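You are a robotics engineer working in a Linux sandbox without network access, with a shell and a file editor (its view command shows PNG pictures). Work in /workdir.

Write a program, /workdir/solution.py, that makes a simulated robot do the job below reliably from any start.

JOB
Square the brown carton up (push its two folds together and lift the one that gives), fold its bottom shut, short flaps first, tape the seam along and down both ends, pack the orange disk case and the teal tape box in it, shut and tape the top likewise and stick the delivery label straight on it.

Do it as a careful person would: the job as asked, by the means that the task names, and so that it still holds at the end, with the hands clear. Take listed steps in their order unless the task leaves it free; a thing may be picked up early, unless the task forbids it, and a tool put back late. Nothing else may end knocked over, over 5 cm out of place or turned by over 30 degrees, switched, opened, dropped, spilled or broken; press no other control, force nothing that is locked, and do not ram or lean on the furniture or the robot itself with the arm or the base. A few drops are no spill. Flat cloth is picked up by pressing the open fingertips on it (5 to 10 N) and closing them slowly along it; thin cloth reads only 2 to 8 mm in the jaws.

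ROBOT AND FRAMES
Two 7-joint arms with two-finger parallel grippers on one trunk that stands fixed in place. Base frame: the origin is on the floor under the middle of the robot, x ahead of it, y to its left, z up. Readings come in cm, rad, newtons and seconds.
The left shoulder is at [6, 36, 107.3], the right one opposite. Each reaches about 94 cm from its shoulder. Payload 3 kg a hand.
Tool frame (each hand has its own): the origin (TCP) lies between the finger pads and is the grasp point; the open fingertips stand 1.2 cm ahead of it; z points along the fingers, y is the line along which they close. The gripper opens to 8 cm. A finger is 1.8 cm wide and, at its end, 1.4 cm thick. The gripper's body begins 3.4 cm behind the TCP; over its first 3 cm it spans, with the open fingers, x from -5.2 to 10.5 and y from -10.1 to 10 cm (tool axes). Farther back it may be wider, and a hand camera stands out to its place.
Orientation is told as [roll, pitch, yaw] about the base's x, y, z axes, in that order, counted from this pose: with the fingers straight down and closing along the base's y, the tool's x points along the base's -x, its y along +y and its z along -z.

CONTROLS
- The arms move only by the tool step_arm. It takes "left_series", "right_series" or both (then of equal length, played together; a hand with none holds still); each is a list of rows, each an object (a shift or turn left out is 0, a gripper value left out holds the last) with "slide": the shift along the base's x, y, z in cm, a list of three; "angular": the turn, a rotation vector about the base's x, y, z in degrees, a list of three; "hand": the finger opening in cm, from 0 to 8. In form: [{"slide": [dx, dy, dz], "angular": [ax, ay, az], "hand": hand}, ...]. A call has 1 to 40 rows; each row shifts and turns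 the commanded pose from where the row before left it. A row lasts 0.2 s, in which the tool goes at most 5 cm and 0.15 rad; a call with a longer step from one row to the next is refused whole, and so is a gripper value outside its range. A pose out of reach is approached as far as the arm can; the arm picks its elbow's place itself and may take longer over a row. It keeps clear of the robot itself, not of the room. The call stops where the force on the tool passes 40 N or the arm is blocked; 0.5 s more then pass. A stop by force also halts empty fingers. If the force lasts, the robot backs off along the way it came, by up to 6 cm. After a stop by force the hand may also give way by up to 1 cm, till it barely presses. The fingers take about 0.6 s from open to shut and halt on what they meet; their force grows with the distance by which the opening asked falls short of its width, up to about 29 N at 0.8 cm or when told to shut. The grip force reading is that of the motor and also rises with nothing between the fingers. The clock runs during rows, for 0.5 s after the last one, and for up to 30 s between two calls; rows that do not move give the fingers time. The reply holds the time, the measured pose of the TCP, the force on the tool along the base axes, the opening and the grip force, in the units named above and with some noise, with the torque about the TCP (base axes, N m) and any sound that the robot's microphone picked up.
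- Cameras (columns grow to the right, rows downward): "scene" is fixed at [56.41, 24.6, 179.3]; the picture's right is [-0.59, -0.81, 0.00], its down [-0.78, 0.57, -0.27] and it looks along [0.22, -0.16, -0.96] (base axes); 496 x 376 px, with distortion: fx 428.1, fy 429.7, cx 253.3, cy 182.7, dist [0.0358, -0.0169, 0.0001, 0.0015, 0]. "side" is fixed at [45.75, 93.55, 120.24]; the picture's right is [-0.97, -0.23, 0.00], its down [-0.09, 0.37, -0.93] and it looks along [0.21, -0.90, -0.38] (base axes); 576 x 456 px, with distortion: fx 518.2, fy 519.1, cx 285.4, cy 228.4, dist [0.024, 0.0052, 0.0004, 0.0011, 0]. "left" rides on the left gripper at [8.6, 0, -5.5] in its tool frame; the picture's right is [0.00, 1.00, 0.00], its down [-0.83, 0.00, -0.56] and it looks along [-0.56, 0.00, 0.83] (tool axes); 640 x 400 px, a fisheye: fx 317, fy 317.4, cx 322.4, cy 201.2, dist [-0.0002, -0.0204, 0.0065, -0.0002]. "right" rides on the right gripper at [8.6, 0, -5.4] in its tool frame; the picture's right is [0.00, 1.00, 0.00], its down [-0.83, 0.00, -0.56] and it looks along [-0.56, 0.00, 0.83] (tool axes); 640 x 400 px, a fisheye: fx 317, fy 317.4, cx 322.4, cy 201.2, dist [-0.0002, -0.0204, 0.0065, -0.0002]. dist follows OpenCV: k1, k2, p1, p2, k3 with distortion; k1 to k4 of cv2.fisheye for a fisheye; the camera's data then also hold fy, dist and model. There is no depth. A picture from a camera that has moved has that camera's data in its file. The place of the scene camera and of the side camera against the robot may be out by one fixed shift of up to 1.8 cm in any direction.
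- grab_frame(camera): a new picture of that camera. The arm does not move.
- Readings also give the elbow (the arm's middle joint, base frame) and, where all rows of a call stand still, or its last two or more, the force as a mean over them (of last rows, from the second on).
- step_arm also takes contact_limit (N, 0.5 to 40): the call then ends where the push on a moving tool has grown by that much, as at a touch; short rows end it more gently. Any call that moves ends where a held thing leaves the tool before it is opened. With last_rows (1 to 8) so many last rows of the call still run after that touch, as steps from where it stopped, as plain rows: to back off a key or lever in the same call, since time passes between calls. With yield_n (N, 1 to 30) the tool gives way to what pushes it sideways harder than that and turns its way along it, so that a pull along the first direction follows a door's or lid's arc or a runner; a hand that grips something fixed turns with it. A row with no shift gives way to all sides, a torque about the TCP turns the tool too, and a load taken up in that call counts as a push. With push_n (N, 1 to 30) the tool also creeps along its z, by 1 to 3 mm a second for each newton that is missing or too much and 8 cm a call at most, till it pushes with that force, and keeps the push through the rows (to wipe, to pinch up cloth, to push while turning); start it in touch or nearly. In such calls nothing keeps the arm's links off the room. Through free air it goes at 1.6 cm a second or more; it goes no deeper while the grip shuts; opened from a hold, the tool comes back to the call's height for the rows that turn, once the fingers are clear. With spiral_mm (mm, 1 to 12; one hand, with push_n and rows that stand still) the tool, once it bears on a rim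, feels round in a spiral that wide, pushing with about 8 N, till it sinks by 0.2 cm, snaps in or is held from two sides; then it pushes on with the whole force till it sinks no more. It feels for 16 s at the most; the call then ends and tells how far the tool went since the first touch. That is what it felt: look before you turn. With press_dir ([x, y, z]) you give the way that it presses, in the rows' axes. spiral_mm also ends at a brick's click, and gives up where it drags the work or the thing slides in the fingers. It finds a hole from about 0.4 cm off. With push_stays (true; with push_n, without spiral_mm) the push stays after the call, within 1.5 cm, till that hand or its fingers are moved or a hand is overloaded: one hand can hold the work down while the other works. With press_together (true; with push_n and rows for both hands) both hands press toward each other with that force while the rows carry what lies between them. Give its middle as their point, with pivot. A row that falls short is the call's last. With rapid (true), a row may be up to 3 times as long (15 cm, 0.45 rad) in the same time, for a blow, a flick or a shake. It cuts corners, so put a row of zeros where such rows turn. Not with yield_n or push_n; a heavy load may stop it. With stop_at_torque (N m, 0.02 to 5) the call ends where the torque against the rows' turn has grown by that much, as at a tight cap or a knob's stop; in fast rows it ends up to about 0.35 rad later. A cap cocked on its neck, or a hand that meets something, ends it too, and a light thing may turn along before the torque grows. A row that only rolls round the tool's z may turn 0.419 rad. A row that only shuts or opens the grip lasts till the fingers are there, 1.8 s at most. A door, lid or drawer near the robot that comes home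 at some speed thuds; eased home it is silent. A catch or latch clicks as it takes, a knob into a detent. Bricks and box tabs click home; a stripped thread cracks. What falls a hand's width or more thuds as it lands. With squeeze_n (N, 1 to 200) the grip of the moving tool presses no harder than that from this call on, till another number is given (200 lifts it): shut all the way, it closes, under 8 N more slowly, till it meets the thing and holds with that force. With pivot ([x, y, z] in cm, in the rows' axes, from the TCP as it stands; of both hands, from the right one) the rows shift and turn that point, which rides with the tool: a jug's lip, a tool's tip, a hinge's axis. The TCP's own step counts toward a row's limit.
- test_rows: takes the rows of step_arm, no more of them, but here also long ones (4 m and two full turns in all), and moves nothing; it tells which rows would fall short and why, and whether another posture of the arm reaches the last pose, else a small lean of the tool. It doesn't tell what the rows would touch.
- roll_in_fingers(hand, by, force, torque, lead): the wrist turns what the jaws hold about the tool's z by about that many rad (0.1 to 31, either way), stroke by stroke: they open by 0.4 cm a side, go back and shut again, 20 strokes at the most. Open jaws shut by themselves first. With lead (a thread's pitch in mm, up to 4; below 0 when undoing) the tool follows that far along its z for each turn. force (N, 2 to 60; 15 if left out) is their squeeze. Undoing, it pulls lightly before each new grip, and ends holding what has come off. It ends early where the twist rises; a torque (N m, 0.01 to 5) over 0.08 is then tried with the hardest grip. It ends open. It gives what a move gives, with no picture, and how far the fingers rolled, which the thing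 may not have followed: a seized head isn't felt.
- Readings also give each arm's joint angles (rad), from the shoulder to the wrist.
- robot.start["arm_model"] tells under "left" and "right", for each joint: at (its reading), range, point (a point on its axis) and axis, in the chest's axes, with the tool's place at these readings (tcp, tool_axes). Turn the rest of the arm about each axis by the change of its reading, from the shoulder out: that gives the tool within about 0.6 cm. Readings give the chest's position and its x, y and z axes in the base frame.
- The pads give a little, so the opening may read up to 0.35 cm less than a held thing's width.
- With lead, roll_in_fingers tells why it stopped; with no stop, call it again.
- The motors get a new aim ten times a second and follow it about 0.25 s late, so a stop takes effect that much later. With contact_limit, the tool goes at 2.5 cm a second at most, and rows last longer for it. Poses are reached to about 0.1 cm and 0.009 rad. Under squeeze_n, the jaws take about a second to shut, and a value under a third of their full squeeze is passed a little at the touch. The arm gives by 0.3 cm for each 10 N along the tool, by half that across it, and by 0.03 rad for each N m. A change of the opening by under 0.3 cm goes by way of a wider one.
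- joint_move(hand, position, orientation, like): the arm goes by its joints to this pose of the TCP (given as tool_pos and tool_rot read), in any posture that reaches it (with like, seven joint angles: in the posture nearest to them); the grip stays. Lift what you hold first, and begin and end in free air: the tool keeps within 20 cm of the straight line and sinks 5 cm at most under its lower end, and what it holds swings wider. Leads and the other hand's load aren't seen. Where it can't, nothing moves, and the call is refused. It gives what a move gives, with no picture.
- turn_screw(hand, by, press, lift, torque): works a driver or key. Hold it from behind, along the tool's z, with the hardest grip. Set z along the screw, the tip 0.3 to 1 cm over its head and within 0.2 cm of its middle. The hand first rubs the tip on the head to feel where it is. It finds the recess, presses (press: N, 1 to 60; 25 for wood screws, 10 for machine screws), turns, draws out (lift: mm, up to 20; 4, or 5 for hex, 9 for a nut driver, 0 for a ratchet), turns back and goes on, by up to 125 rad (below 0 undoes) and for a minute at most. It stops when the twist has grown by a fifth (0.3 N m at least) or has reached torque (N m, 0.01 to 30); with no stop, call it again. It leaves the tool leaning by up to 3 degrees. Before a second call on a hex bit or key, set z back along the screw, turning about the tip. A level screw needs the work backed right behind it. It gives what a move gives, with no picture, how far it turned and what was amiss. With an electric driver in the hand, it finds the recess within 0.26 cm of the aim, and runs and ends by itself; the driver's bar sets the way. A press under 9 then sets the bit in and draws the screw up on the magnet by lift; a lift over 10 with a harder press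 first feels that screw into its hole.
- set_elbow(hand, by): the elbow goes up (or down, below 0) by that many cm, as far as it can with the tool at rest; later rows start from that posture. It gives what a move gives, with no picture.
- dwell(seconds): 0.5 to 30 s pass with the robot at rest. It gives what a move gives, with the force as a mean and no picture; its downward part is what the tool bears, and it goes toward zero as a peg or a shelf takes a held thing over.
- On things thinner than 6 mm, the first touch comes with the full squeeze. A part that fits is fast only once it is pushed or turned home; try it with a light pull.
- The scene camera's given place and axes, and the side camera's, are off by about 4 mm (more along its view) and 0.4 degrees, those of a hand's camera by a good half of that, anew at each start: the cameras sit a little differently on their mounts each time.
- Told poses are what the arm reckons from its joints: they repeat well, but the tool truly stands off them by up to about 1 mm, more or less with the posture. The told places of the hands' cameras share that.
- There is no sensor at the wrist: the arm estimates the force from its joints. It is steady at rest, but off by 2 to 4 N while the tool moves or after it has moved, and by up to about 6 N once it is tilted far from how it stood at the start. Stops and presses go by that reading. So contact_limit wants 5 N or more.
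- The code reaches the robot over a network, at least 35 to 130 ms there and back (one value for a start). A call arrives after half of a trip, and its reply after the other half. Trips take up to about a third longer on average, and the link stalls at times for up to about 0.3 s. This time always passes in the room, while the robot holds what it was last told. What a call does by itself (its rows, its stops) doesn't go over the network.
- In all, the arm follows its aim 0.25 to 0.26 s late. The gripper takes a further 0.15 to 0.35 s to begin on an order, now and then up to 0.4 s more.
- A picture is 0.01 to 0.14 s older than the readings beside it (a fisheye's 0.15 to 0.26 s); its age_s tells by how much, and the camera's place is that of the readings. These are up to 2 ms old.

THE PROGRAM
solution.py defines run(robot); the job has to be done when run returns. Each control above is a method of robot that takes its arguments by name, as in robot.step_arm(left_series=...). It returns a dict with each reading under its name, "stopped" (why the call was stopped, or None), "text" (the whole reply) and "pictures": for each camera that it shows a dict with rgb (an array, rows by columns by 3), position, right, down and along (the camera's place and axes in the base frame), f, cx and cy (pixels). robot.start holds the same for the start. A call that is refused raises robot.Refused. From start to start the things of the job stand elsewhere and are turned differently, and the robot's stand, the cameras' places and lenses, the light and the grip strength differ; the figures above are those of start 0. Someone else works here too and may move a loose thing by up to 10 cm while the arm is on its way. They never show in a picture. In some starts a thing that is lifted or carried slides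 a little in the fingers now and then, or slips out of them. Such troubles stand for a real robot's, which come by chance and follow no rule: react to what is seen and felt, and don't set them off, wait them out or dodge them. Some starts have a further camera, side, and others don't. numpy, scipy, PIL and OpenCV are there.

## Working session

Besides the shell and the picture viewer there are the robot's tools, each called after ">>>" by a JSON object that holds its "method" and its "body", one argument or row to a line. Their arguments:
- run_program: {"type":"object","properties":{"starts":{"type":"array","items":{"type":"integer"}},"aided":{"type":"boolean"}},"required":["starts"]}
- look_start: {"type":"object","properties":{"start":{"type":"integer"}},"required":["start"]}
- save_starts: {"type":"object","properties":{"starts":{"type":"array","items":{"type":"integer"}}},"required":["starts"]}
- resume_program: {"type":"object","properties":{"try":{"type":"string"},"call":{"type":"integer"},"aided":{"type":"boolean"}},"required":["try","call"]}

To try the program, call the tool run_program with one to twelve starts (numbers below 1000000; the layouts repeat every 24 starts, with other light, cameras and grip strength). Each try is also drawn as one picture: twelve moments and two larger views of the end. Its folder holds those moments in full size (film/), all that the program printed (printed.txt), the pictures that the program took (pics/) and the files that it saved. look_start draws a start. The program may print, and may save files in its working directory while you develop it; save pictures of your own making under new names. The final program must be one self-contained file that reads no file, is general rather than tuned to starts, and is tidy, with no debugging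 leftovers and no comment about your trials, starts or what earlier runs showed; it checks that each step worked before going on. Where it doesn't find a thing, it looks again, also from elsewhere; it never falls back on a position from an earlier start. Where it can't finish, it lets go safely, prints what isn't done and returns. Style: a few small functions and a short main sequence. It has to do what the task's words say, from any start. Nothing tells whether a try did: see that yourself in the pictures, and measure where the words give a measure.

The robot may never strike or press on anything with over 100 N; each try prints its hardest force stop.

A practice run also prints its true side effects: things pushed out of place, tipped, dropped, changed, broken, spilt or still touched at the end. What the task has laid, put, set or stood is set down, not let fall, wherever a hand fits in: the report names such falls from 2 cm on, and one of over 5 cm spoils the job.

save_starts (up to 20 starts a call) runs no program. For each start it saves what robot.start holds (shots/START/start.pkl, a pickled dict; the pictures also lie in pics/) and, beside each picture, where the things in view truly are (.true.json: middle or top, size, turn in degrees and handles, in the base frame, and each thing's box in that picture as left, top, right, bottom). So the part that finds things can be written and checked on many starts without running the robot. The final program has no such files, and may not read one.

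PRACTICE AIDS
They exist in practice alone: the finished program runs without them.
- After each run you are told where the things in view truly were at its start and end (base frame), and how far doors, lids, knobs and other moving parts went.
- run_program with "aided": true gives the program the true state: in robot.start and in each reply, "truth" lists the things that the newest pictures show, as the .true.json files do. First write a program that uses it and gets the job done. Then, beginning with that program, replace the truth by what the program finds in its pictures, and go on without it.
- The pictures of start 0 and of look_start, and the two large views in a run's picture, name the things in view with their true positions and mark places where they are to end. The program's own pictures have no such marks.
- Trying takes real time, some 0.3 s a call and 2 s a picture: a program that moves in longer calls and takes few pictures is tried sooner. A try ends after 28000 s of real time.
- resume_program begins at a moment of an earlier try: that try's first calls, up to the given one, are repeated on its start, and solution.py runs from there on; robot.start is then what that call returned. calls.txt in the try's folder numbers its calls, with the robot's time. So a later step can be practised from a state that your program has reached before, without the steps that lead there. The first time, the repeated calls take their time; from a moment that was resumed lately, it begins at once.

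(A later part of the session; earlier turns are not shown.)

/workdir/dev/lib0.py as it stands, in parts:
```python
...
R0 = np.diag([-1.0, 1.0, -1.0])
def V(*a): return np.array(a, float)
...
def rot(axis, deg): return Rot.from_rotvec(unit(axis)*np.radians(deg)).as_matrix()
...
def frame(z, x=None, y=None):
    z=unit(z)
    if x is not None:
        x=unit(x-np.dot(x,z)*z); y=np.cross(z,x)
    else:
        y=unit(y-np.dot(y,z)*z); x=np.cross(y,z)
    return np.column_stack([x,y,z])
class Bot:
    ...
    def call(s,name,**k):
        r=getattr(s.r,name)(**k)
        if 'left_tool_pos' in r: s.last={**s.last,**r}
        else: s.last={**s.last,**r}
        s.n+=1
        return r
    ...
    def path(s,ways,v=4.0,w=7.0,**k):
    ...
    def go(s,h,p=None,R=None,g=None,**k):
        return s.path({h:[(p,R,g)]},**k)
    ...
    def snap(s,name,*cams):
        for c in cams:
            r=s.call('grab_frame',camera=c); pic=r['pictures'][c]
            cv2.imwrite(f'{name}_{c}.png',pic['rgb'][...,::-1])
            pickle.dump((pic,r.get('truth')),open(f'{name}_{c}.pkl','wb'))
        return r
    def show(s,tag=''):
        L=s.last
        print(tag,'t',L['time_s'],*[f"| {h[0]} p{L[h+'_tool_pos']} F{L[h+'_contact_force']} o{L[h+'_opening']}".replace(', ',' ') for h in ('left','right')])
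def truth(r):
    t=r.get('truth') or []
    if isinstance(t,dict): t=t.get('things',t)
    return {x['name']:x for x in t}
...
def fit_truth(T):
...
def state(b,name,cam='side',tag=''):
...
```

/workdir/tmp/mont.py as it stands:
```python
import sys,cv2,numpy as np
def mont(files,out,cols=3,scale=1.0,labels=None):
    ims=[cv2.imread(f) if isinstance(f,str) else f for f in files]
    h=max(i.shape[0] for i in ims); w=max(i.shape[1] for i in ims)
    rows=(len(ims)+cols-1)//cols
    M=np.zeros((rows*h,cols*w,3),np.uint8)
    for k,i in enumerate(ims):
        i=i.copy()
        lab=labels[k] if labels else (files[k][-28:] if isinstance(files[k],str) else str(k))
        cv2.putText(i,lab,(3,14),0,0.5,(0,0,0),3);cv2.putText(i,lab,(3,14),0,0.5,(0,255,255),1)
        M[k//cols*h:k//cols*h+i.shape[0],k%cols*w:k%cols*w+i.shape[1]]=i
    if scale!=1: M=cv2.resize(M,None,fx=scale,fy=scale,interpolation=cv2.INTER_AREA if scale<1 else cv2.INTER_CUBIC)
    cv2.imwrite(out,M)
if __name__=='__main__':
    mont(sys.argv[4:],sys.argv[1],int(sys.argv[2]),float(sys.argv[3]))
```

View /workdir/tmp/a.png

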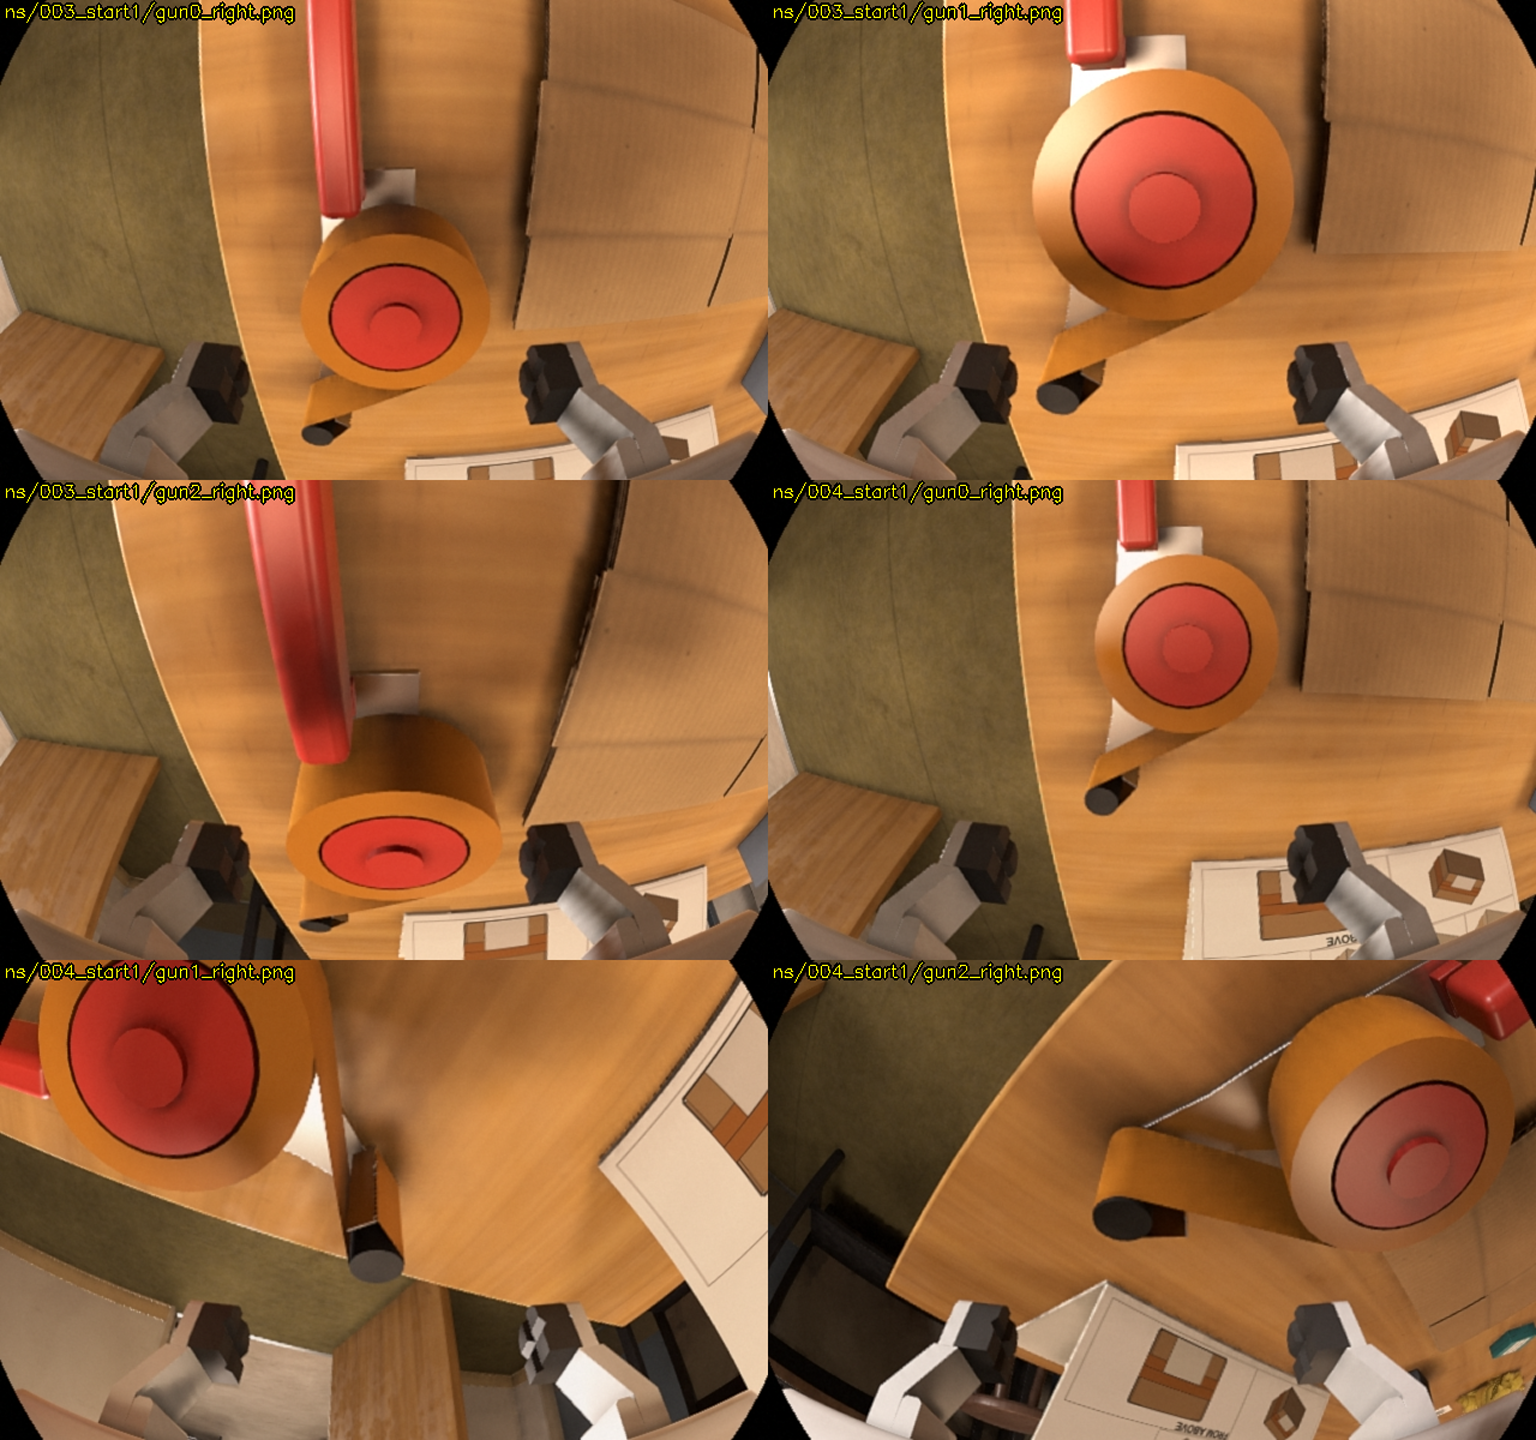

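View /workdir/tmp/b.png

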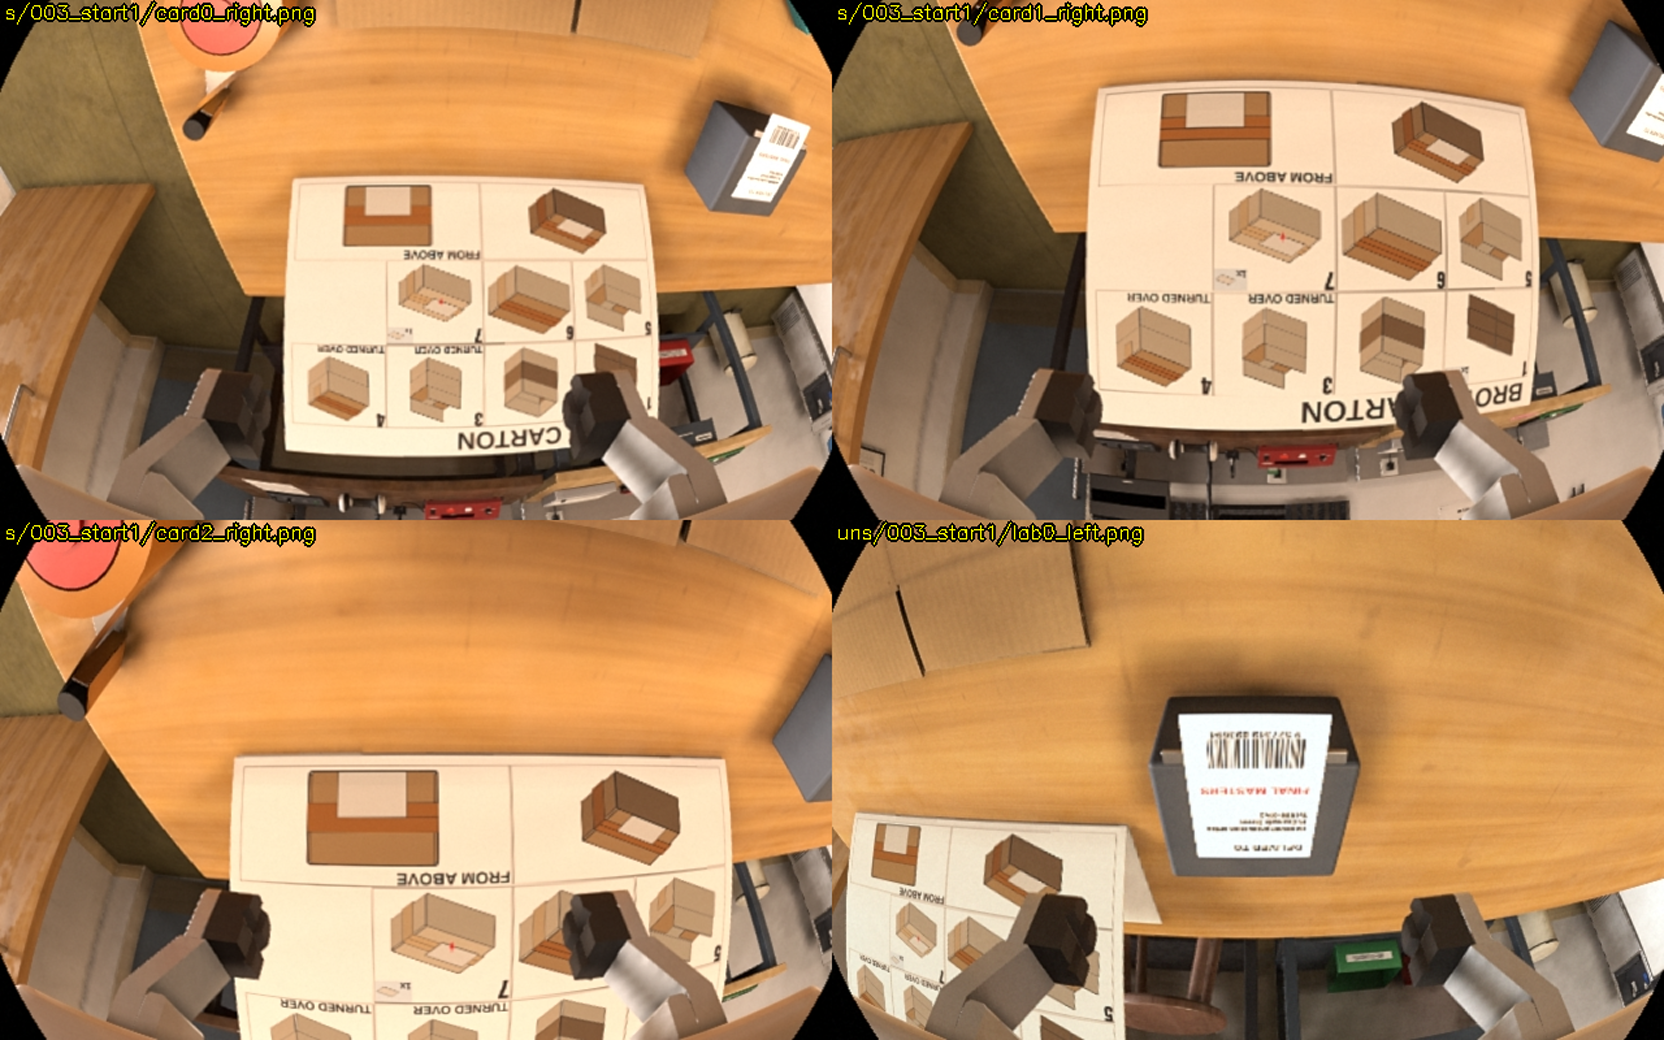

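```bash
cd /workdir; cat runs/010_start1/calls.txt | head -16 | tr '\n' ';'; cat > dev/e7.py <<'EOF'
TIP=V(-0.9,0,1.2)
def tipped(edge,R,tip=TIP): return edge-R@tip,R
def side_hand(sg,tilt,roll=0):
    """hand on side sg (+1 left), pointing down and inward by tilt, camera outward"""
    return rot(Y,roll)@rot(X,-sg*tilt)@frame(-Z,x=sg*Y)
HANDS=(('left',1),('right',-1))
def park(b,t,dest):
    c=V(*t['centre']); yaw=(t['yaw']-90+170)%180-170
    R=rot(Z,yaw)@R0; z=75+t['size'][2]-0.5
    p=V(c[0],c[1],z); Rp=rot(Z,-90)@R0
    b.path({'left':[(p+Z*10,R,8),(p,R)]})
    b.go('left',g=0,squeeze_n=20)
    q=V(*dest,z+0.1)
    b.path({'left':[(p+Z*7,R),(q+Z*7,Rp),(q,Rp)]})
    b.go('left',g=8); b.go('left',q+Z*14)
def flat(T):
    mid,C,th,fl=fit_truth(T); return V(mid[0],mid[1],75),np.degrees(np.arctan2(C[1,0],C[0,0]))
def drag(b,c,yaw,goal):
    R=rot(Z,yaw+90)@R0
    b.path({'right':[(c+Z*10,R,8),(c+Z*2.8,R)]})
    b.go('right',c+Z*1.6,v=0.3,contact_limit=6)
    z=b.pose('right')[0][2]*Z
    g=V(goal[0],goal[1],0)
    b.path({'right':[(None,None)]*3+[(V(c[0],c[1],0)*0.5+g*0.5+z,R),(g+z,R0)]},v=1.2,w=3,push_n=6)
    b.go('right',b.pose('right')[0]+Z*12)
def both(b,poses,**k): return b.path({h:[p[h] for p in poses] for h,_ in HANDS},**k)
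def square(b,c):
    A=c+Y*18
    def pose(th,gap,dz=0,g=None,back=None):
        t=np.radians(th); cot=1/np.tan(np.radians(max(back or th,1))); off=max(0,2.2-6.5*cot,0.7-10.7*cot)
        return {'left':tipped(A+Y*(off+gap)+Z*(np.interp(th,[16,50],[0.42,0.75])+dz),side_hand(1,np.interp(th,[16,50],[11,20])))+(g,),
                'right':tipped(A-Y*(21+15*np.cos(t)+gap)+Z*(0.42+15*np.sin(t)+dz),side_hand(-1,np.interp(th,[45,100],[15,0])))+(g,)}
    both(b,[pose(2,2,12,5),pose(2,2,1)])
    both(b,[pose(2,1.5),pose(2,-0.65)],v=0.4); b.show('pressed')
    both(b,[pose(*s) for s in [(4,-0.65),(6,-0.65),(10,-0.65),(16,-0.6)]],v=0.4); b.show('16')
    state(b,'q16')
    both(b,[pose(t,-0.15) for t in range(21,112,5)],v=2); b.show('111')
    state(b,'q111')
    both(b,[pose(t,g,back=111) for t,g in ((108,0.2),(104,0.4),(99,0.6),(94,0.8),(88,1.0),(84,2.5))],v=0.6)
    state(b,'qback')
    both(b,[pose(84,4,0,back=111),pose(84,6,8,back=111)])
    return state(b,'qfree')
def hug(c,half,roll,gap,g=None):
    return {h:tipped(c+Y*sg*(half+gap),rot(Y,roll)@rot(X,-sg*70)@frame(-Z,x=-sg*Y),V(0.9,0,1.2))+(g,) for h,sg in HANDS}
def tip_over(b,c,dest,ext,half,r0,off):
    """ext: (x half towards far, z half below) of the box about c before the turn"""
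    both(b,[hug(c+off+Z*12,half,r0,9,6),hug(c+off,half,r0,5),hug(c+off,half,r0,2.5)])
    both(b,[hug(c+off,half,r0,-0.4)],v=0.5); b.show('hug')
    state(b,'hug')
    way=[]
    for a in range(0,91,6):
        t=np.radians(a); p=c+(dest-c)*a/90; p[2]=75+ext[1]*np.cos(t)+ext[0]*np.sin(t)+1.0
        p=p+rot(Y,a)@off
        way.append(hug(p,half,a+r0,-0.4))
    both(b,way); b.show('turned')
    p[2]-=0.95
    both(b,[hug(p,half,r0+90,-0.4)],v=0.4); b.show('down')
    state(b,'down')
    both(b,[hug(p,half,r0+90,0.6)],v=0.5); both(b,[hug(p,half,r0+90,6),hug(p+Z*14,half,r0+90,10)])
    return state(b,'stood')
def run_box(b,T):
    xb,yb=66,-8
    b.go('right',V(55,-30,105))
    park(b,T['orange disk case'],(60,42)); park(b,T['teal tape box'],(72,44))
    c,yaw=flat(T); print('flat',c,yaw)
    drag(b,c,yaw,(xb,-1))
    state(b,'dragged'); c,yaw=flat(b.T); print('flat',c,yaw)
    mid,C,th,fl=square(b,c)
    tip_over(b,V(mid[0],mid[1],82.85),V(xb,yb,0),(12.4,7.85),10.85,-45,V(0,0,2))
def gunR(gx,gz): return np.column_stack([gx,np.cross(gz,gx),gz])
def run_gun(b,T):
    tcp=V(-19,3.5,0.2); Tg=np.diag([-1.,1,-1]); z=75.93
    def gp(x,z,lean,y=-6):
        gx=-Z*np.cos(np.radians(lean))+X*np.sin(np.radians(lean)); G=gunR(gx,-Y)
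        return V(x,y,z+1.25)+G@tcp,G@Tg
    b.go('left',b.pose('left')[0]+Z*3)
    for k,(lean,d) in enumerate([(0,1.2),(-25,1.2),(50,1.0),(-38,1.0)]):
        b.path({'right':[gp(80,79,lean),gp(80,z+0.5,lean)]})
        b.go('right',*gp(80,z-d,lean),v=0.3); b.show(f'press {lean}')
        b.call('dwell',seconds=1.5)
        b.go('right',*gp(70,z-d,lean),v=0.7); b.show('rolled')
        b.go('right',*gp(68,z+4,lean),v=1); b.show('up')
        b.snap(f't{k}','left')
def run(robot):
    b=Bot(robot); T=truth(robot.start)
    if robot.start['right_opening']<3: run_gun(b,T)
    else: run_box(b,T)
EOF
cat dev/lib0.py dev/e7.py > solution.py
```

```text
1 2.6 s step_arm;2 4.1 s step_arm;3 5.9 s step_arm;4 6.0 s grab_frame;5 12.9 s step_arm;6 17.2 s step_arm;7 17.4 s grab_frame;8 17.5 s grab_frame;9 18.6 s step_arm;10 20.8 s step_arm;11 21.6 s step_arm;12 22.6 s step_arm;13 23.8 s step_arm;14 25.3 s step_arm;15 26.7 s step_arm;16 26.9 s grab_frame;
```

>>> {"method": "resume_program", "body": {
  "try": "runs/010_start1",
  "call": 9,
  "aided": true
}}

```text
start 1: the program ran to its end; ended at 63 s after 25 calls; force stops 0; side effects: delivery gun is still touched; picture: runs/011_start1/film.png
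truly, at the start (base frame, cm): brown carton middle [70.5, 6.5, 75.2], turned -90.0 degrees; orange disk case middle [57.6, 32.0, 76.7], turned -157.0 degrees; brown carton inside top [66.3, 6.5, 82.8], turned -90.0 degrees; teal tape box middle [69.7, 31.3, 76.2], turned 49.0 degrees; delivery label middle [89.5, 27.5, 82.5], turned -90.0 degrees; brown carton back bottom flap middle [61.9, -8.5, 76.1], turned to 0.0 degrees (shut 90.0, open 0.0); brown carton right bottom flap middle [62.3, -11.5, 75.4], turned to -0.0 degrees (shut 90.0, open 0.0); brown carton back wall middle [70.5, -8.5, 76.1], turned to 178.0 degrees (shut 90.0, open 0.0); red tape gun middle [75.4, -28.6, 77.9], turned 2.0 degrees; brown carton back top flap middle [79.1, -8.5, 76.1], turned to 0.0 degrees (shut 90.0, open 0.0); brown carton front bottom flap middle [61.9, 6.5, 75.2], turned to 0.0 degrees (shut 90.0, open 0.0); brown carton left bottom flap middle [62.3, 9.5, 75.8], turned to 0.0 degrees (shut 90.0, open 0.0); brown carton left wall middle [70.5, 9.5, 75.8], turned to 2.0 degrees (shut 90.0, open 0.0); brown carton front top flap middle [79.1, 6.5, 75.2], turned to 0.0 degrees (shut 90.0, open 0.0); brown carton left top flap middle [78.7, 9.5, 75.8], turned to 0.0 degrees (shut 90.0, open 0.0)
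truly, at the end (base frame, cm): brown carton middle [70.5, 6.5, 75.2], turned -90.0 degrees; orange disk case middle [57.6, 32.0, 76.7], turned -157.0 degrees; brown carton inside top [66.3, 6.5, 82.8], turned -90.0 degrees; teal tape box middle [69.8, 31.0, 76.2], turned 49.0 degrees; delivery label middle [89.5, 27.5, 82.5], turned -90.0 degrees; red tape gun middle [81.0, -5.8, 89.0], turned 178.0 degrees; brown carton left wall middle [70.5, 9.5, 75.8], turned to 2.0 degrees (shut 90.0, open 0.0); brown carton left top flap middle [78.7, 9.5, 75.8], turned to 0.0 degrees (shut 90.0, open 0.0); brown carton left bottom flap middle [62.2, 9.5, 75.8], turned to 0.0 degrees (shut 90.0, open 0.0); brown carton front top flap middle [79.1, 6.5, 75.2], turned to 0.1 degrees (shut 90.0, open 0.0); brown carton front bottom flap middle [61.9, 6.5, 75.2], turned to -0.0 degrees (shut 90.0, open 0.0); brown carton back top flap middle [79.1, -8.5, 76.1], turned to 0.3 degrees (shut 90.0, open 0.0); brown carton back wall middle [70.5, -8.5, 76.1], turned to 178.0 degrees (shut 90.0, open 0.0); brown carton back bottom flap middle [61.9, -8.5, 76.1], turned to 0.0 degrees (shut 90.0, open 0.0); brown carton right bottom flap middle [62.3, -11.5, 75.4], turned to 0.1 degrees (shut 90.0, open 0.0); label feeder middle [92.1, 27.5, 78.7], turned -90.0 degrees
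truly, parts that move: brown carton back bottom flap turns from 90 (shut) to 0 (open) degrees: 0 at the start, 0 to 0 on the way, 0 at the end; brown carton right bottom flap turns from 90 (shut) to 0 (open) degrees: -0 at the start, -0 to 0.1 on the way, 0.1 at the end; brown carton back wall turns from 90 (shut) to 0 (open) degrees: 178 at the start, 178 to 178 on the way, 178 at the end; brown carton back top flap turns from 90 (shut) to 0 (open) degrees: 0 at the start, 0 to 0.6 on the way, 0.3 at the end; brown carton front bottom flap turns from 90 (shut) to 0 (open) degrees: 0 at the start, 0 to 0 on the way, -0 at the end; brown carton left bottom flap turns from 90 (shut) to 0 (open) degrees: 0 at the start, 0 to 0 on the way, 0 at the end; brown carton left wall turns from 90 (shut) to 0 (open) degrees: 2 at the start, 2 to 2 on the way, 2 at the end; brown carton front top flap turns from 90 (shut) to 0 (open) degrees: 0 at the start, 0 to 0.1 on the way, 0.1 at the end
press 0 t 22.9 | l p[71.25 11.34 86.69] F[-1.0 -1.4 4.3] o8.0 | r p[83.66 -6.33 96.15] F[1.0 2.0 15.6] o2.19
  short right [-0.11 -0.07 -1.2 ] 0.02 
rolled t 28.6 | l p[71.26 11.35 86.68] F[-2.6 -1.4 5.6] o8.0 | r p[73.61 -6.13 96.18] F[2.8 3.4 21.7] o2.2
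  short right [0.22 0.04 1.28] 0.02 
up t 30.3 | l p[71.3 11.34 86.64] F[-2.7 -0.4 4.8] o8.0 | r p[71.28 -6.24 98.9] F[-1.4 3.6 -4.1] o2.19
  short right [ 5.93  0.08 -3.49] 0.14 
  short right [ 5.96  0.14 -4.91] 0.13 
press -25 t 33.6 | l p[71.3 11.31 86.64] F[-2.1 -1.4 5.1] o8.0 | r p[85.24 -6.34 96.63] F[-1.2 3.5 -3.9] o2.19
rolled t 38.4 | l p[71.29 11.31 86.66] F[-0.4 -1.6 4.3] o8.0 | r p[81.3 -6.24 92.18] F[-0.7 3.9 5.8] o2.27
up t 40.2 | l p[71.3 11.31 86.64] F[0.4 -1.8 4.1] o8.0 | r p[79.25 -6.24 96.97] F[0.3 3.7 -3.1] o2.19
press 50 t 45.1 | l p[71.28 11.31 86.66] F[0.0 -1.1 4.4] o8.0 | r p[67.79 -6.15 91.54] F[-2.2 2.3 5.8] o2.19
rolled t 50.9 | l p[71.28 11.3 86.65] F[-1.9 -0.3 5.0] o8.0 | r p[57.81 -6.19 91.49] F[0.4 3.8 3.7] o2.2
up t 52.7 | l p[71.3 11.3 86.64] F[-2.1 -1.2 4.3] o8.0 | r p[55.72 -6.18 96.09] F[-0.6 4.6 -4.3] o2.19
  short right [ 9.54  0.18 -3.51] 0.36 
  short right [ 9.51  0.09 -4.82] 0.34 
press -38 t 56.9 | l p[71.29 11.3 86.66] F[0.5 -0.8 5.2] o8.0 | r p[84.95 -6.29 93.82] F[-1.5 3.1 2.4] o2.24
  short right [ 0.05  0.26 -1.49] 0.09 
rolled t 60.9 | l p[71.29 11.31 86.66] F[-0.5 -1.0 5.9] o8.0 | r p[84.41 -6.46 90.49] F[0.1 3.6 4.9] o2.3
up t 62.7 | l p[71.3 11.3 86.64] F[-1.9 -2.0 4.4] o8.0 | r p[82.44 -6.2 93.78] F[-1.3 4.0 -4.6] o2.19
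```

>>> {"method": "run_program", "body": {
  "starts": [14],
  "aided": true
}}

```text
start 14: the program ran to its end; ended at 71 s after 35 calls; force stops 1, the hardest at 44 N; side effects: none; picture: runs/012_start14/film.png
truly, at the start (base frame, cm): brown carton middle [70.3, -3.3, 75.2], turned -100.0 degrees; orange disk case middle [57.4, 18.0, 76.7], turned -9.0 degrees; brown carton inside top [66.2, -2.5, 82.8], turned -100.0 degrees; teal tape box middle [70.2, 26.7, 76.2], turned 119.0 degrees; delivery label middle [89.5, 17.5, 82.5], turned -90.0 degrees; brown carton back bottom flap middle [59.2, -16.5, 76.1], turned to 0.0 degrees (shut 90.0, open 0.0); brown carton right bottom flap middle [59.0, -19.5, 75.4], turned to -0.0 degrees (shut 90.0, open 0.0); brown carton back wall middle [67.7, -18.0, 76.1], turned to 178.0 degrees (shut 90.0, open 0.0); brown carton right wall middle [67.1, -21.0, 75.4], turned to 2.0 degrees (shut 90.0, open 0.0); brown carton front bottom flap middle [61.8, -1.8, 75.2], turned to 0.0 degrees (shut 90.0, open 0.0); brown carton left bottom flap middle [62.7, 1.1, 75.8], turned to 0.0 degrees (shut 90.0, open 0.0); label feeder middle [92.1, 17.5, 78.7], turned -90.0 degrees; brown carton left wall middle [70.9, -0.3, 75.8], turned to 2.0 degrees (shut 90.0, open 0.0); brown carton back top flap middle [76.2, -19.6, 76.1], turned to 0.0 degrees (shut 90.0, open 0.0); brown carton right top flap middle [75.2, -22.5, 75.4], turned to -0.0 degrees (shut 90.0, open 0.0); brown carton left top flap middle [79.0, -1.8, 75.8], turned to 0.0 degrees (shut 90.0, open 0.0)
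truly, at the end (base frame, cm): brown carton middle [58.0, -7.8, 87.4], turned -88.0 degrees; orange disk case middle [60.0, 42.0, 76.7], turned 0.0 degrees; brown carton inside top [65.6, -7.4, 91.6], turned -88.0 degrees; teal tape box middle [63.7, 30.5, 76.2], turned 79.0 degrees; delivery label middle [89.5, 17.5, 82.5], turned -90.0 degrees; brown carton right bottom flap middle [66.0, -19.2, 95.6], turned to -0.0 degrees (shut 90.0, open 0.0); brown carton left bottom flap middle [65.2, 2.1, 95.6], turned to 1.3 degrees (shut 90.0, open 0.0); brown carton left wall middle [65.2, 2.2, 87.4], turned to 81.7 degrees (shut 90.0, open 0.0); brown carton right wall middle [66.0, -19.2, 87.4], turned to 81.7 degrees (shut 90.0, open 0.0); brown carton back bottom flap middle [73.3, -9.3, 96.0], turned to 0.0 degrees (shut 90.0, open 0.0); brown carton front bottom flap middle [58.0, -7.8, 96.0], turned to 1.0 degrees (shut 90.0, open 0.0); brown carton left top flap middle [65.2, 2.2, 79.2], turned to 0.0 degrees (shut 90.0, open 0.0); brown carton right top flap middle [66.0, -19.2, 79.2], turned to 0.5 degrees (shut 90.0, open 0.0); brown carton back wall middle [73.3, -9.3, 87.4], turned to 98.3 degrees (shut 90.0, open 0.0); red tape gun middle [75.4, -38.6, 77.9], turned 2.0 degrees; brown carton back top flap middle [73.3, -9.3, 78.8], turned to -0.2 degrees (shut 90.0, open 0.0)
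truly, parts that move: brown carton back bottom flap turns from 90 (shut) to 0 (open) degrees: 0 at the start, 0 to 0 on the way, 0 at the end; brown carton right bottom flap turns from 90 (shut) to 0 (open) degrees: -0 at the start, -0 to -0 on the way, -0 at the end; brown carton back wall turns from 90 (shut) to 0 (open) degrees: 178 at the start, 54.3 to 178 on the way, 98.3 at the end; brown carton right wall turns from 90 (shut) to 0 (open) degrees: 2 at the start, 2 to 125.7 on the way, 81.7 at the end; brown carton front bottom flap turns from 90 (shut) to 0 (open) degrees: 0 at the start, 0 to 1 on the way, 1 at the end; brown carton left bottom flap turns from 90 (shut) to 0 (open) degrees: 0 at the start, -0.3 to 1.3 on the way, 1.3 at the end; brown carton left wall turns from 90 (shut) to 0 (open) degrees: 2 at the start, 2 to 125.7 on the way, 81.7 at the end; brown carton back top flap turns from 90 (shut) to 0 (open) degrees: 0 at the start, -0.2 to 0.7 on the way, -0.2 at the end
flat [ 68.99149001 -10.66240671  75.        ] -100.21858910064695
dragged mid 67.16 -1.80 75.62 | u -0.26 -0.96 -0.00 | w 0.96 -0.26 0.00 | th 2.0 
flat [67.15999983 -1.80499962 75.        ] -105.24868712253742
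  short left [-0.12 -1.55  0.03] 0.02 
  short right [-0.53  1.6   0.09] 0.05 
pressed t 41.4 | l p[67.28 18.21 76.4] F[-7.6 30.8 7.5] o5.08 | r p[67.69 -21.93 76.78] F[5.1 -26.1 1.2] o5.11
  stopped: stopped in row 3 (left hand): the force on the tool passed its limit at 44 N (the readings are from after the stop); the commanded pose is now the mea
16 t 42.6 | l p[67.26 18.28 76.4] F[-2.1 2.1 2.9] o5.39 | r p[67.68 -22.09 76.94] F[0.1 -0.9 -0.3] o5.0
q16 mid 67.35 -1.94 75.63 | u -0.24 -0.97 -0.00 | w 0.97 -0.24 0.00 | th 2.0 
111 t 47.6 | l p[67.19 22.08 76.57] F[-1.8 3.3 -0.2] o5.11 | r p[67.2 -0.24 90.6] F[1.7 -4.7 0.3] o5.0
q111 mid 64.12 7.90 82.97 | u -0.14 -0.99 -0.06 | w 0.99 -0.15 0.08 | th 125.7 fb=1 ft=1 Kt=1 lb=1
qback mid 63.37 4.51 82.09 | u -0.08 -1.00 -0.00 | w 1.00 -0.08 -0.00 | th 63.4 fb=1 ft=1 Kt=1 lb=1
qfree mid 63.37 4.51 82.09 | u -0.08 -1.00 -0.00 | w 1.00 -0.08 -0.00 | th 63.4 fb=1 ft=1 Kt=1 lb=1
  short left [-0.05 -1.26 -0.15] 0.03 
hug t 62.2 | l p[63.72 17.65 84.69] F[-5.5 21.9 10.4] o5.95 | r p[64.03 -8.33 84.88] F[3.1 -16.8 6.0] o6.12
hug mid 63.57 5.33 82.64 | u -0.04 -1.00 0.00 | w 1.00 -0.04 -0.00 | th 75.5 fb=1 ft=1 Kt=1 lb=1
turned t 66.4 | l p[67.98 3.67 87.7] F[-0.9 17.7 -0.8] o5.98 | r p[67.82 -20.93 88.12] F[0.8 -17.5 1.5] o5.98
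down t 67.6 | l p[67.98 3.56 87.26] F[-1.1 17.0 9.2] o6.05 | r p[67.86 -21.06 87.26] F[-0.4 -22.7 5.7] o6.02
down mid 65.68 -8.86 87.72 | u -0.03 -1.00 0.03 | w 0.00 -0.03 -1.00 | th 94.4 fb=1 ft=1 Kt=1 lb=1
  short left [0.03 1.22 0.27] 0.03 
stood mid 65.62 -8.52 87.40 | u 0.04 -1.00 -0.00 | w 0.00 0.00 -1.00 | th 81.7 fb=1 lb=1
```

```bash
cd /workdir; python3 tmp/mont.py tmp/a.png 2 1.0 runs/011_start1/t{0,1,2,3}_left.png; python3 tmp/mont.py tmp/b.png 3 0.85 runs/012_start14/{dragged,q111,qback,hug,down,stood}_side.png
```

```text
(no output)
```

View /workdir/tmp/a.png

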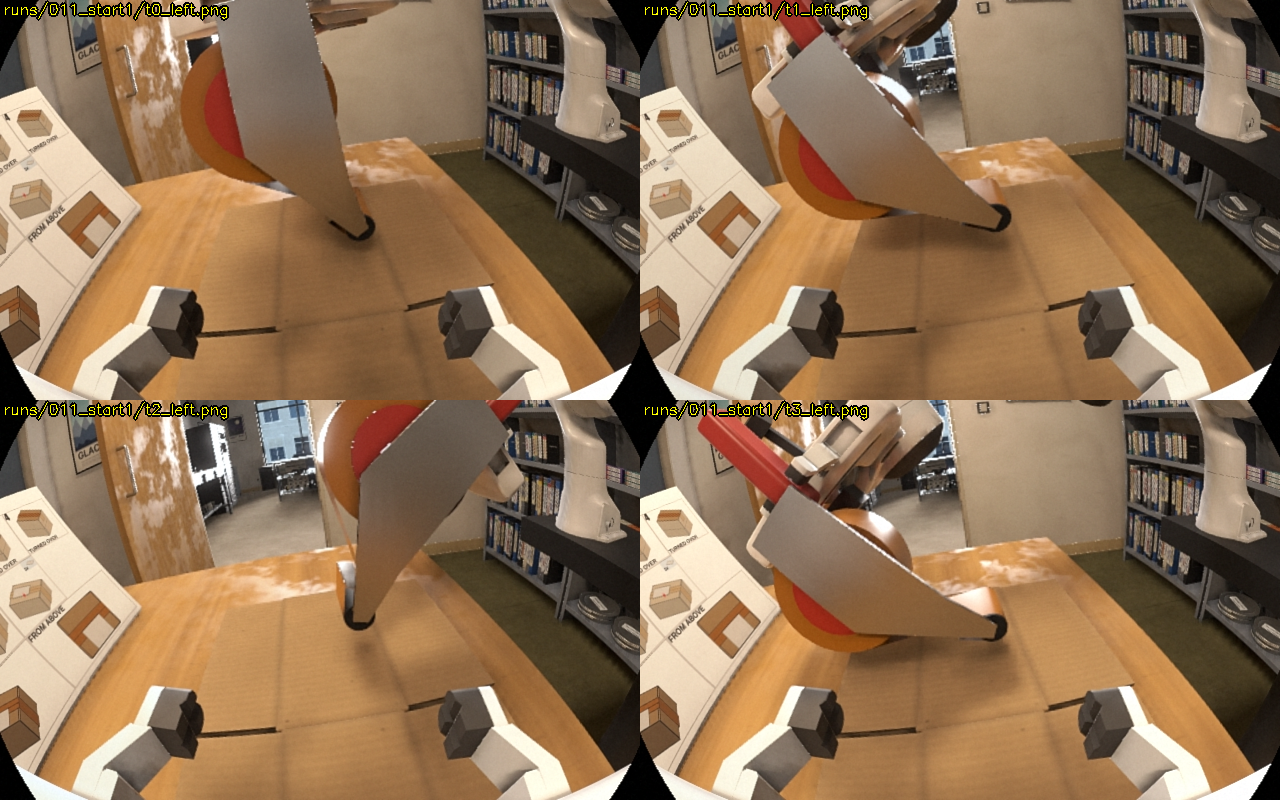

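View /workdir/tmp/b.png

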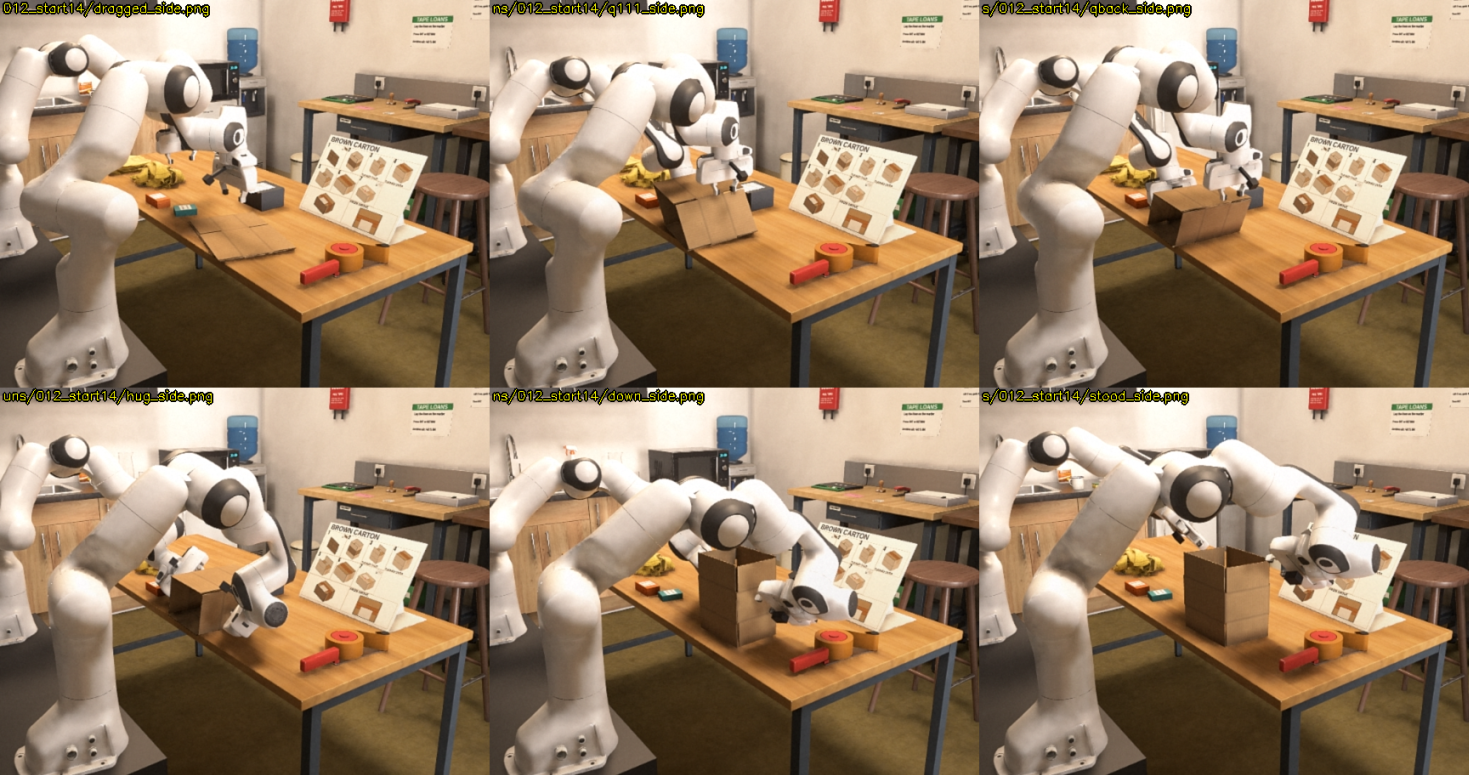

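```bash
cd /workdir; python3 - <<'EOF'
s=open('dev/e7.py').read()
open('dev/lib1.py','w').write(s[:s.index('def run_box')])
EOF
cat > dev/e8.py <<'EOF'
LOW=V(0.9,0,1.2)
def sides(c,out,h,tilt,g=None):
    return {n:tipped(V(c[0],c[1]+sg*out,h),side_hand(sg,tilt),LOW)+(g,) for n,sg in HANDS}
def short_flaps(b,c,zh):
    both(b,[sides(c,20,zh+10,60,8),sides(c,13.5,zh+5,60)])
    both(b,[sides(c,8.1,zh+5,60)],v=1); b.show('in'); state(b,'a0')
    for k,h in enumerate((2.5,0.2,-1.0)):
        both(b,[sides(c,8.1,zh+h,60)],v=0.6); b.show(f'h{h}'); state(b,f'a{k+1}')
    both(b,[sides(c,8.1,zh+3,60),sides(c,16,zh+9,60)],v=1.5); state(b,'a4')
def pinch_yaw(b,c,goal,ztop):
    R=rot(Z,-90)@R0; p=V(c[0]-7.675,c[1],ztop-2)
    b.go('right',V(55,-35,105),R0)
    b.path({'left':[(b.cmd['left'][0]+Z*8,R,5),(p+Z*6,R),(p,R)]})
    b.go('left',g=0,squeeze_n=200); b.show('pinch')
    b.go('left',p+Z*1.2,v=0.6); state(b,'y0'); b.show('lift')
    way=[]
    for a in range(6,91,6):
        q=c+(goal-c)*a/90; way.append((V(q[0],q[1],ztop-0.8)-rot(Z,a)@X*7.675,rot(Z,a)@R))
    b.path({'left':way}); state(b,'y1')
    b.go('left',way[-1][0]-Z*1.2,v=0.6); b.go('left',g=4); b.go('left',way[-1][0]+Z*6)
    return state(b,'y2')
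def long_flaps(b,c,zh):
    both(b,[sides(c,18,zh+14,40,6),sides(c,11,zh+6,40)])
    both(b,[sides(c,7.5,zh+5.5,40),sides(c,5.2,zh+4.8,40)],v=1); b.show('l30'); state(b,'l0')
    both(b,[sides(c,3.6,zh+3,40),sides(c,3,zh+1.2,40)],v=1); b.show('l75'); state(b,'l1')
    both(b,[sides(c,3,zh+0.1,40)],v=0.5); b.show('l90'); state(b,'l2')
    both(b,[sides(c,4,zh+4,40),sides(c,14,zh+12,40)],v=2); return state(b,'l3')
def run(robot):
    b=Bot(robot)
    mid,C,th,fl=state(b,'s0')
    short_flaps(b,mid,91.8)
    mid,C,th,fl=state(b,'s1')
    mid,C,th,fl=pinch_yaw(b,mid,V(66,-8,0),99.8)
    long_flaps(b,mid,92.2)
EOF
cat dev/lib0.py dev/lib1.py dev/e8.py > solution.py
```

```text
(no output)
```

>>> {"method": "resume_program", "body": {
  "try": "runs/012_start14",
  "call": 35,
  "aided": true
}}

```text
start 14: the program ran to its end; ended at 106 s after 33 calls; force stops 1, the hardest at 44 N; side effects: none; picture: runs/013_start14/film.png
truly, at the start (base frame, cm): brown carton middle [70.3, -3.3, 75.2], turned -100.0 degrees; orange disk case middle [57.4, 18.0, 76.7], turned -9.0 degrees; brown carton inside top [66.2, -2.5, 82.8], turned -100.0 degrees; teal tape box middle [70.2, 26.7, 76.2], turned 119.0 degrees; delivery label middle [89.5, 17.5, 82.5], turned -90.0 degrees; brown carton back bottom flap middle [59.2, -16.5, 76.1], turned to 0.0 degrees (shut 90.0, open 0.0); brown carton right bottom flap middle [59.0, -19.5, 75.4], turned to -0.0 degrees (shut 90.0, open 0.0); brown carton back wall middle [67.7, -18.0, 76.1], turned to 178.0 degrees (shut 90.0, open 0.0); brown carton right wall middle [67.1, -21.0, 75.4], turned to 2.0 degrees (shut 90.0, open 0.0); brown carton front bottom flap middle [61.8, -1.8, 75.2], turned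 to 0.0 degrees (shut 90.0, open 0.0); brown carton left bottom flap middle [62.7, 1.1, 75.8], turned to 0.0 degrees (shut 90.0, open 0.0); label feeder middle [92.1, 17.5, 78.7], turned -90.0 degrees; brown carton left wall middle [70.9, -0.3, 75.8], turned to 2.0 degrees (shut 90.0, open 0.0); brown carton back top flap middle [76.2, -19.6, 76.1], turned to 0.0 degrees (shut 90.0, open 0.0); brown carton right top flap middle [75.2, -22.5, 75.4], turned to -0.0 degrees (shut 90.0, open 0.0); brown carton left top flap middle [79.0, -1.8, 75.8], turned to 0.0 degrees (shut 90.0, open 0.0)
truly, at the end (base frame, cm): brown carton middle [56.5, -21.0, 87.4], turned -66.0 degrees; orange disk case middle [60.0, 42.0, 76.7], turned 0.0 degrees; brown carton inside top [63.5, -18.0, 91.6], turned -66.0 degrees; teal tape box middle [63.7, 30.5, 76.2], turned 79.0 degrees; delivery label middle [89.5, 17.5, 82.5], turned -90.0 degrees; brown carton left bottom flap middle [60.0, -10.7, 95.6], turned to 1.5 degrees (shut 90.0, open 0.0); brown carton left wall middle [60.0, -10.6, 87.4], turned to 70.7 degrees (shut 90.0, open 0.0); brown carton front bottom flap middle [56.6, -21.0, 96.0], turned to 1.0 degrees (shut 90.0, open 0.0); brown carton right bottom flap middle [68.3, -30.2, 95.6], turned to -0.0 degrees (shut 90.0, open 0.0); brown carton back bottom flap middle [71.8, -19.8, 96.0], turned to 0.0 degrees (shut 90.0, open 0.0); brown carton left top flap middle [60.0, -10.6, 79.2], turned to 0.0 degrees (shut 90.0, open 0.0); brown carton right wall middle [68.4, -30.2, 87.4], turned to 70.7 degrees (shut 90.0, open 0.0); brown carton back wall middle [71.8, -19.8, 87.4], turned to 109.3 degrees (shut 90.0, open 0.0); brown carton front top flap middle [56.6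, -21.0, 78.8], turned to 1.3 degrees (shut 90.0, open 0.0); brown carton back top flap middle [71.8, -19.7, 78.8], turned to -0.2 degrees (shut 90.0, open 0.0); brown carton right top flap middle [68.3, -30.2, 79.2], turned to 0.5 degrees (shut 90.0, open 0.0)
truly, parts that move: brown carton back bottom flap turns from 90 (shut) to 0 (open) degrees: 0 at the start, 0 to 0 on the way, 0 at the end; brown carton right bottom flap turns from 90 (shut) to 0 (open) degrees: -0 at the start, -0 to -0 on the way, -0 at the end; brown carton back wall turns from 90 (shut) to 0 (open) degrees: 178 at the start, 54.3 to 178 on the way, 109.3 at the end; brown carton right wall turns from 90 (shut) to 0 (open) degrees: 2 at the start, 2 to 125.7 on the way, 70.7 at the end; brown carton front bottom flap turns from 90 (shut) to 0 (open) degrees: 0 at the start, 0 to 1 on the way, 1 at the end; brown carton left bottom flap turns from 90 (shut) to 0 (open) degrees: 0 at the start, -0.3 to 1.9 on the way, 1.5 at the end; brown carton left wall turns from 90 (shut) to 0 (open) degrees: 2 at the start, 2 to 125.7 on the way, 70.7 at the end; brown carton back top flap turns from 90 (shut) to 0 (open) degrees: 0 at the start, -0.2 to 0.7 on the way, -0.2 at the end
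 right [-1.55 12.66 -8.22] 1.9 
h0.2 t 76.3 | l p[67.2 12.81 101.34] F[-1.9 -0.1 -0.5] o8.01 | r p[67.17 -29.87 101.6] F[-0.6 0.4 -1.0] o8.01
a2 mid 65.62 -8.52 87.40 | u 0.04 -1.00 -0.00 | w 0.00 0.00 -1.00 | th 81.7 fb=1 lb=1
  short left [ -1.58 -12.63  -9.08] 1.98 
  short right [-1.54 12.67 -9.42] 1.9 
h-1.0 t 77.3 | l p[67.2 12.8 101.26] F[-1.6 -0.8 -0.2] o8.01 | r p[67.16 -29.88 101.6] F[-0.7 0.0 -1.0] o8.01
a3 mid 65.62 -8.52 87.40 | u 0.04 -1.00 -0.00 | w 0.00 0.00 -1.00 | th 81.7 fb=1 lb=1
  short left [-1.58 -4.73  0.91] 1.98 
  short right [-1.55  4.77  0.58] 1.9 
a4 mid 65.62 -8.52 87.40 | u 0.04 -1.00 -0.00 | w 0.00 0.00 -1.00 | th 81.7 fb=1 lb=1
s1 mid 65.62 -8.52 87.40 | u 0.04 -1.00 -0.00 | w 0.00 0.00 -1.00 | th 81.7 fb=1 lb=1
  short left [ -9.24 -21.29  -3.46] 2.3 
pinch t 87.1 | l p[67.18 12.77 101.26] F[-2.0 -0.1 -0.7] o0.0 | r p[54.89 -34.91 104.91] F[-0.6 2.0 -0.3] o8.01
y0 mid 64.05 -19.85 87.40 | u 0.39 -0.92 0.00 | w -0.00 -0.00 -1.00 | th 71.1 fb=1 ft=1 lb=2
lift t 95.6 | l p[57.73 -8.66 98.88] F[-1.8 1.2 0.3] o0.0 | r p[54.87 -34.89 104.92] F[-1.2 1.1 -1.0] o8.01
  short left [ 8.38 -7.02  0.25] 2.86 
y1 mid 64.03 -19.97 87.40 | u 0.39 -0.92 0.00 | w 0.00 -0.00 -1.00 | th 70.9 fb=1 ft=1 lb=2
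  short left [ 7.83 -6.51 -0.84] 0.01 
  short left [ 7.23 -6.03  5.91] 0.02 
y2 mid 64.16 -20.40 87.40 | u 0.40 -0.92 -0.00 | w -0.00 0.00 -1.00 | th 70.7 fb=1 ft=1 lb=2
  short left [5.4  0.29 0.59] 1.96 
  short right [ 8.73  3.62 -5.41] 1.59 
  short left [ 5.42 -5.51 -0.61] 1.96 
  short right [ 8.21  8.96 -6.26] 1.5 
l30 t 103.0 | l p[58.74 -9.61 99.11] F[-0.9 -0.8 0.5] o5.98 | r p[55.95 -34.64 104.76] F[-0.4 0.4 1.2] o5.98
l0 mid 64.16 -20.40 87.40 | u 0.40 -0.92 -0.00 | w -0.00 0.00 -1.00 | th 70.7 fb=1 ft=1 lb=2
  short left [ 5.5  -7.69 -4.14] 1.94 
  short right [ 7.78 10.53 -9.35] 1.42 
l75 t 104.1 | l p[58.66 -9.63 99.04] F[-1.3 0.3 0.1] o5.98 | r p[56.38 -34.01 104.25] F[-0.3 0.2 0.1] o5.98
l1 mid 64.16 -20.40 87.40 | u 0.40 -0.92 -0.00 | w -0.00 0.00 -1.00 | th 70.7 fb=1 ft=1 lb=2
  short left [ 5.51 -7.68 -5.26] 1.95 
  short right [  7.57  10.23 -10.24] 1.37 
l90 t 105.1 | l p[58.65 -9.64 99.06] F[-1.5 0.5 0.2] o5.98 | r p[56.59 -33.71 104.04] F[-1.4 0.1 -1.2] o5.98
l2 mid 64.16 -20.40 87.40 | u 0.40 -0.92 -0.00 | w -0.00 0.00 -1.00 | th 70.7 fb=1 ft=1 lb=2
  short left [5.51 3.32 6.76] 1.93 
  short right [ 7.07 -1.34  2.17] 1.28 
l3 mid 64.16 -20.40 87.40 | u 0.40 -0.92 -0.00 | w -0.00 0.00 -1.00 | th 70.7 fb=1 ft=1 lb=2
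```

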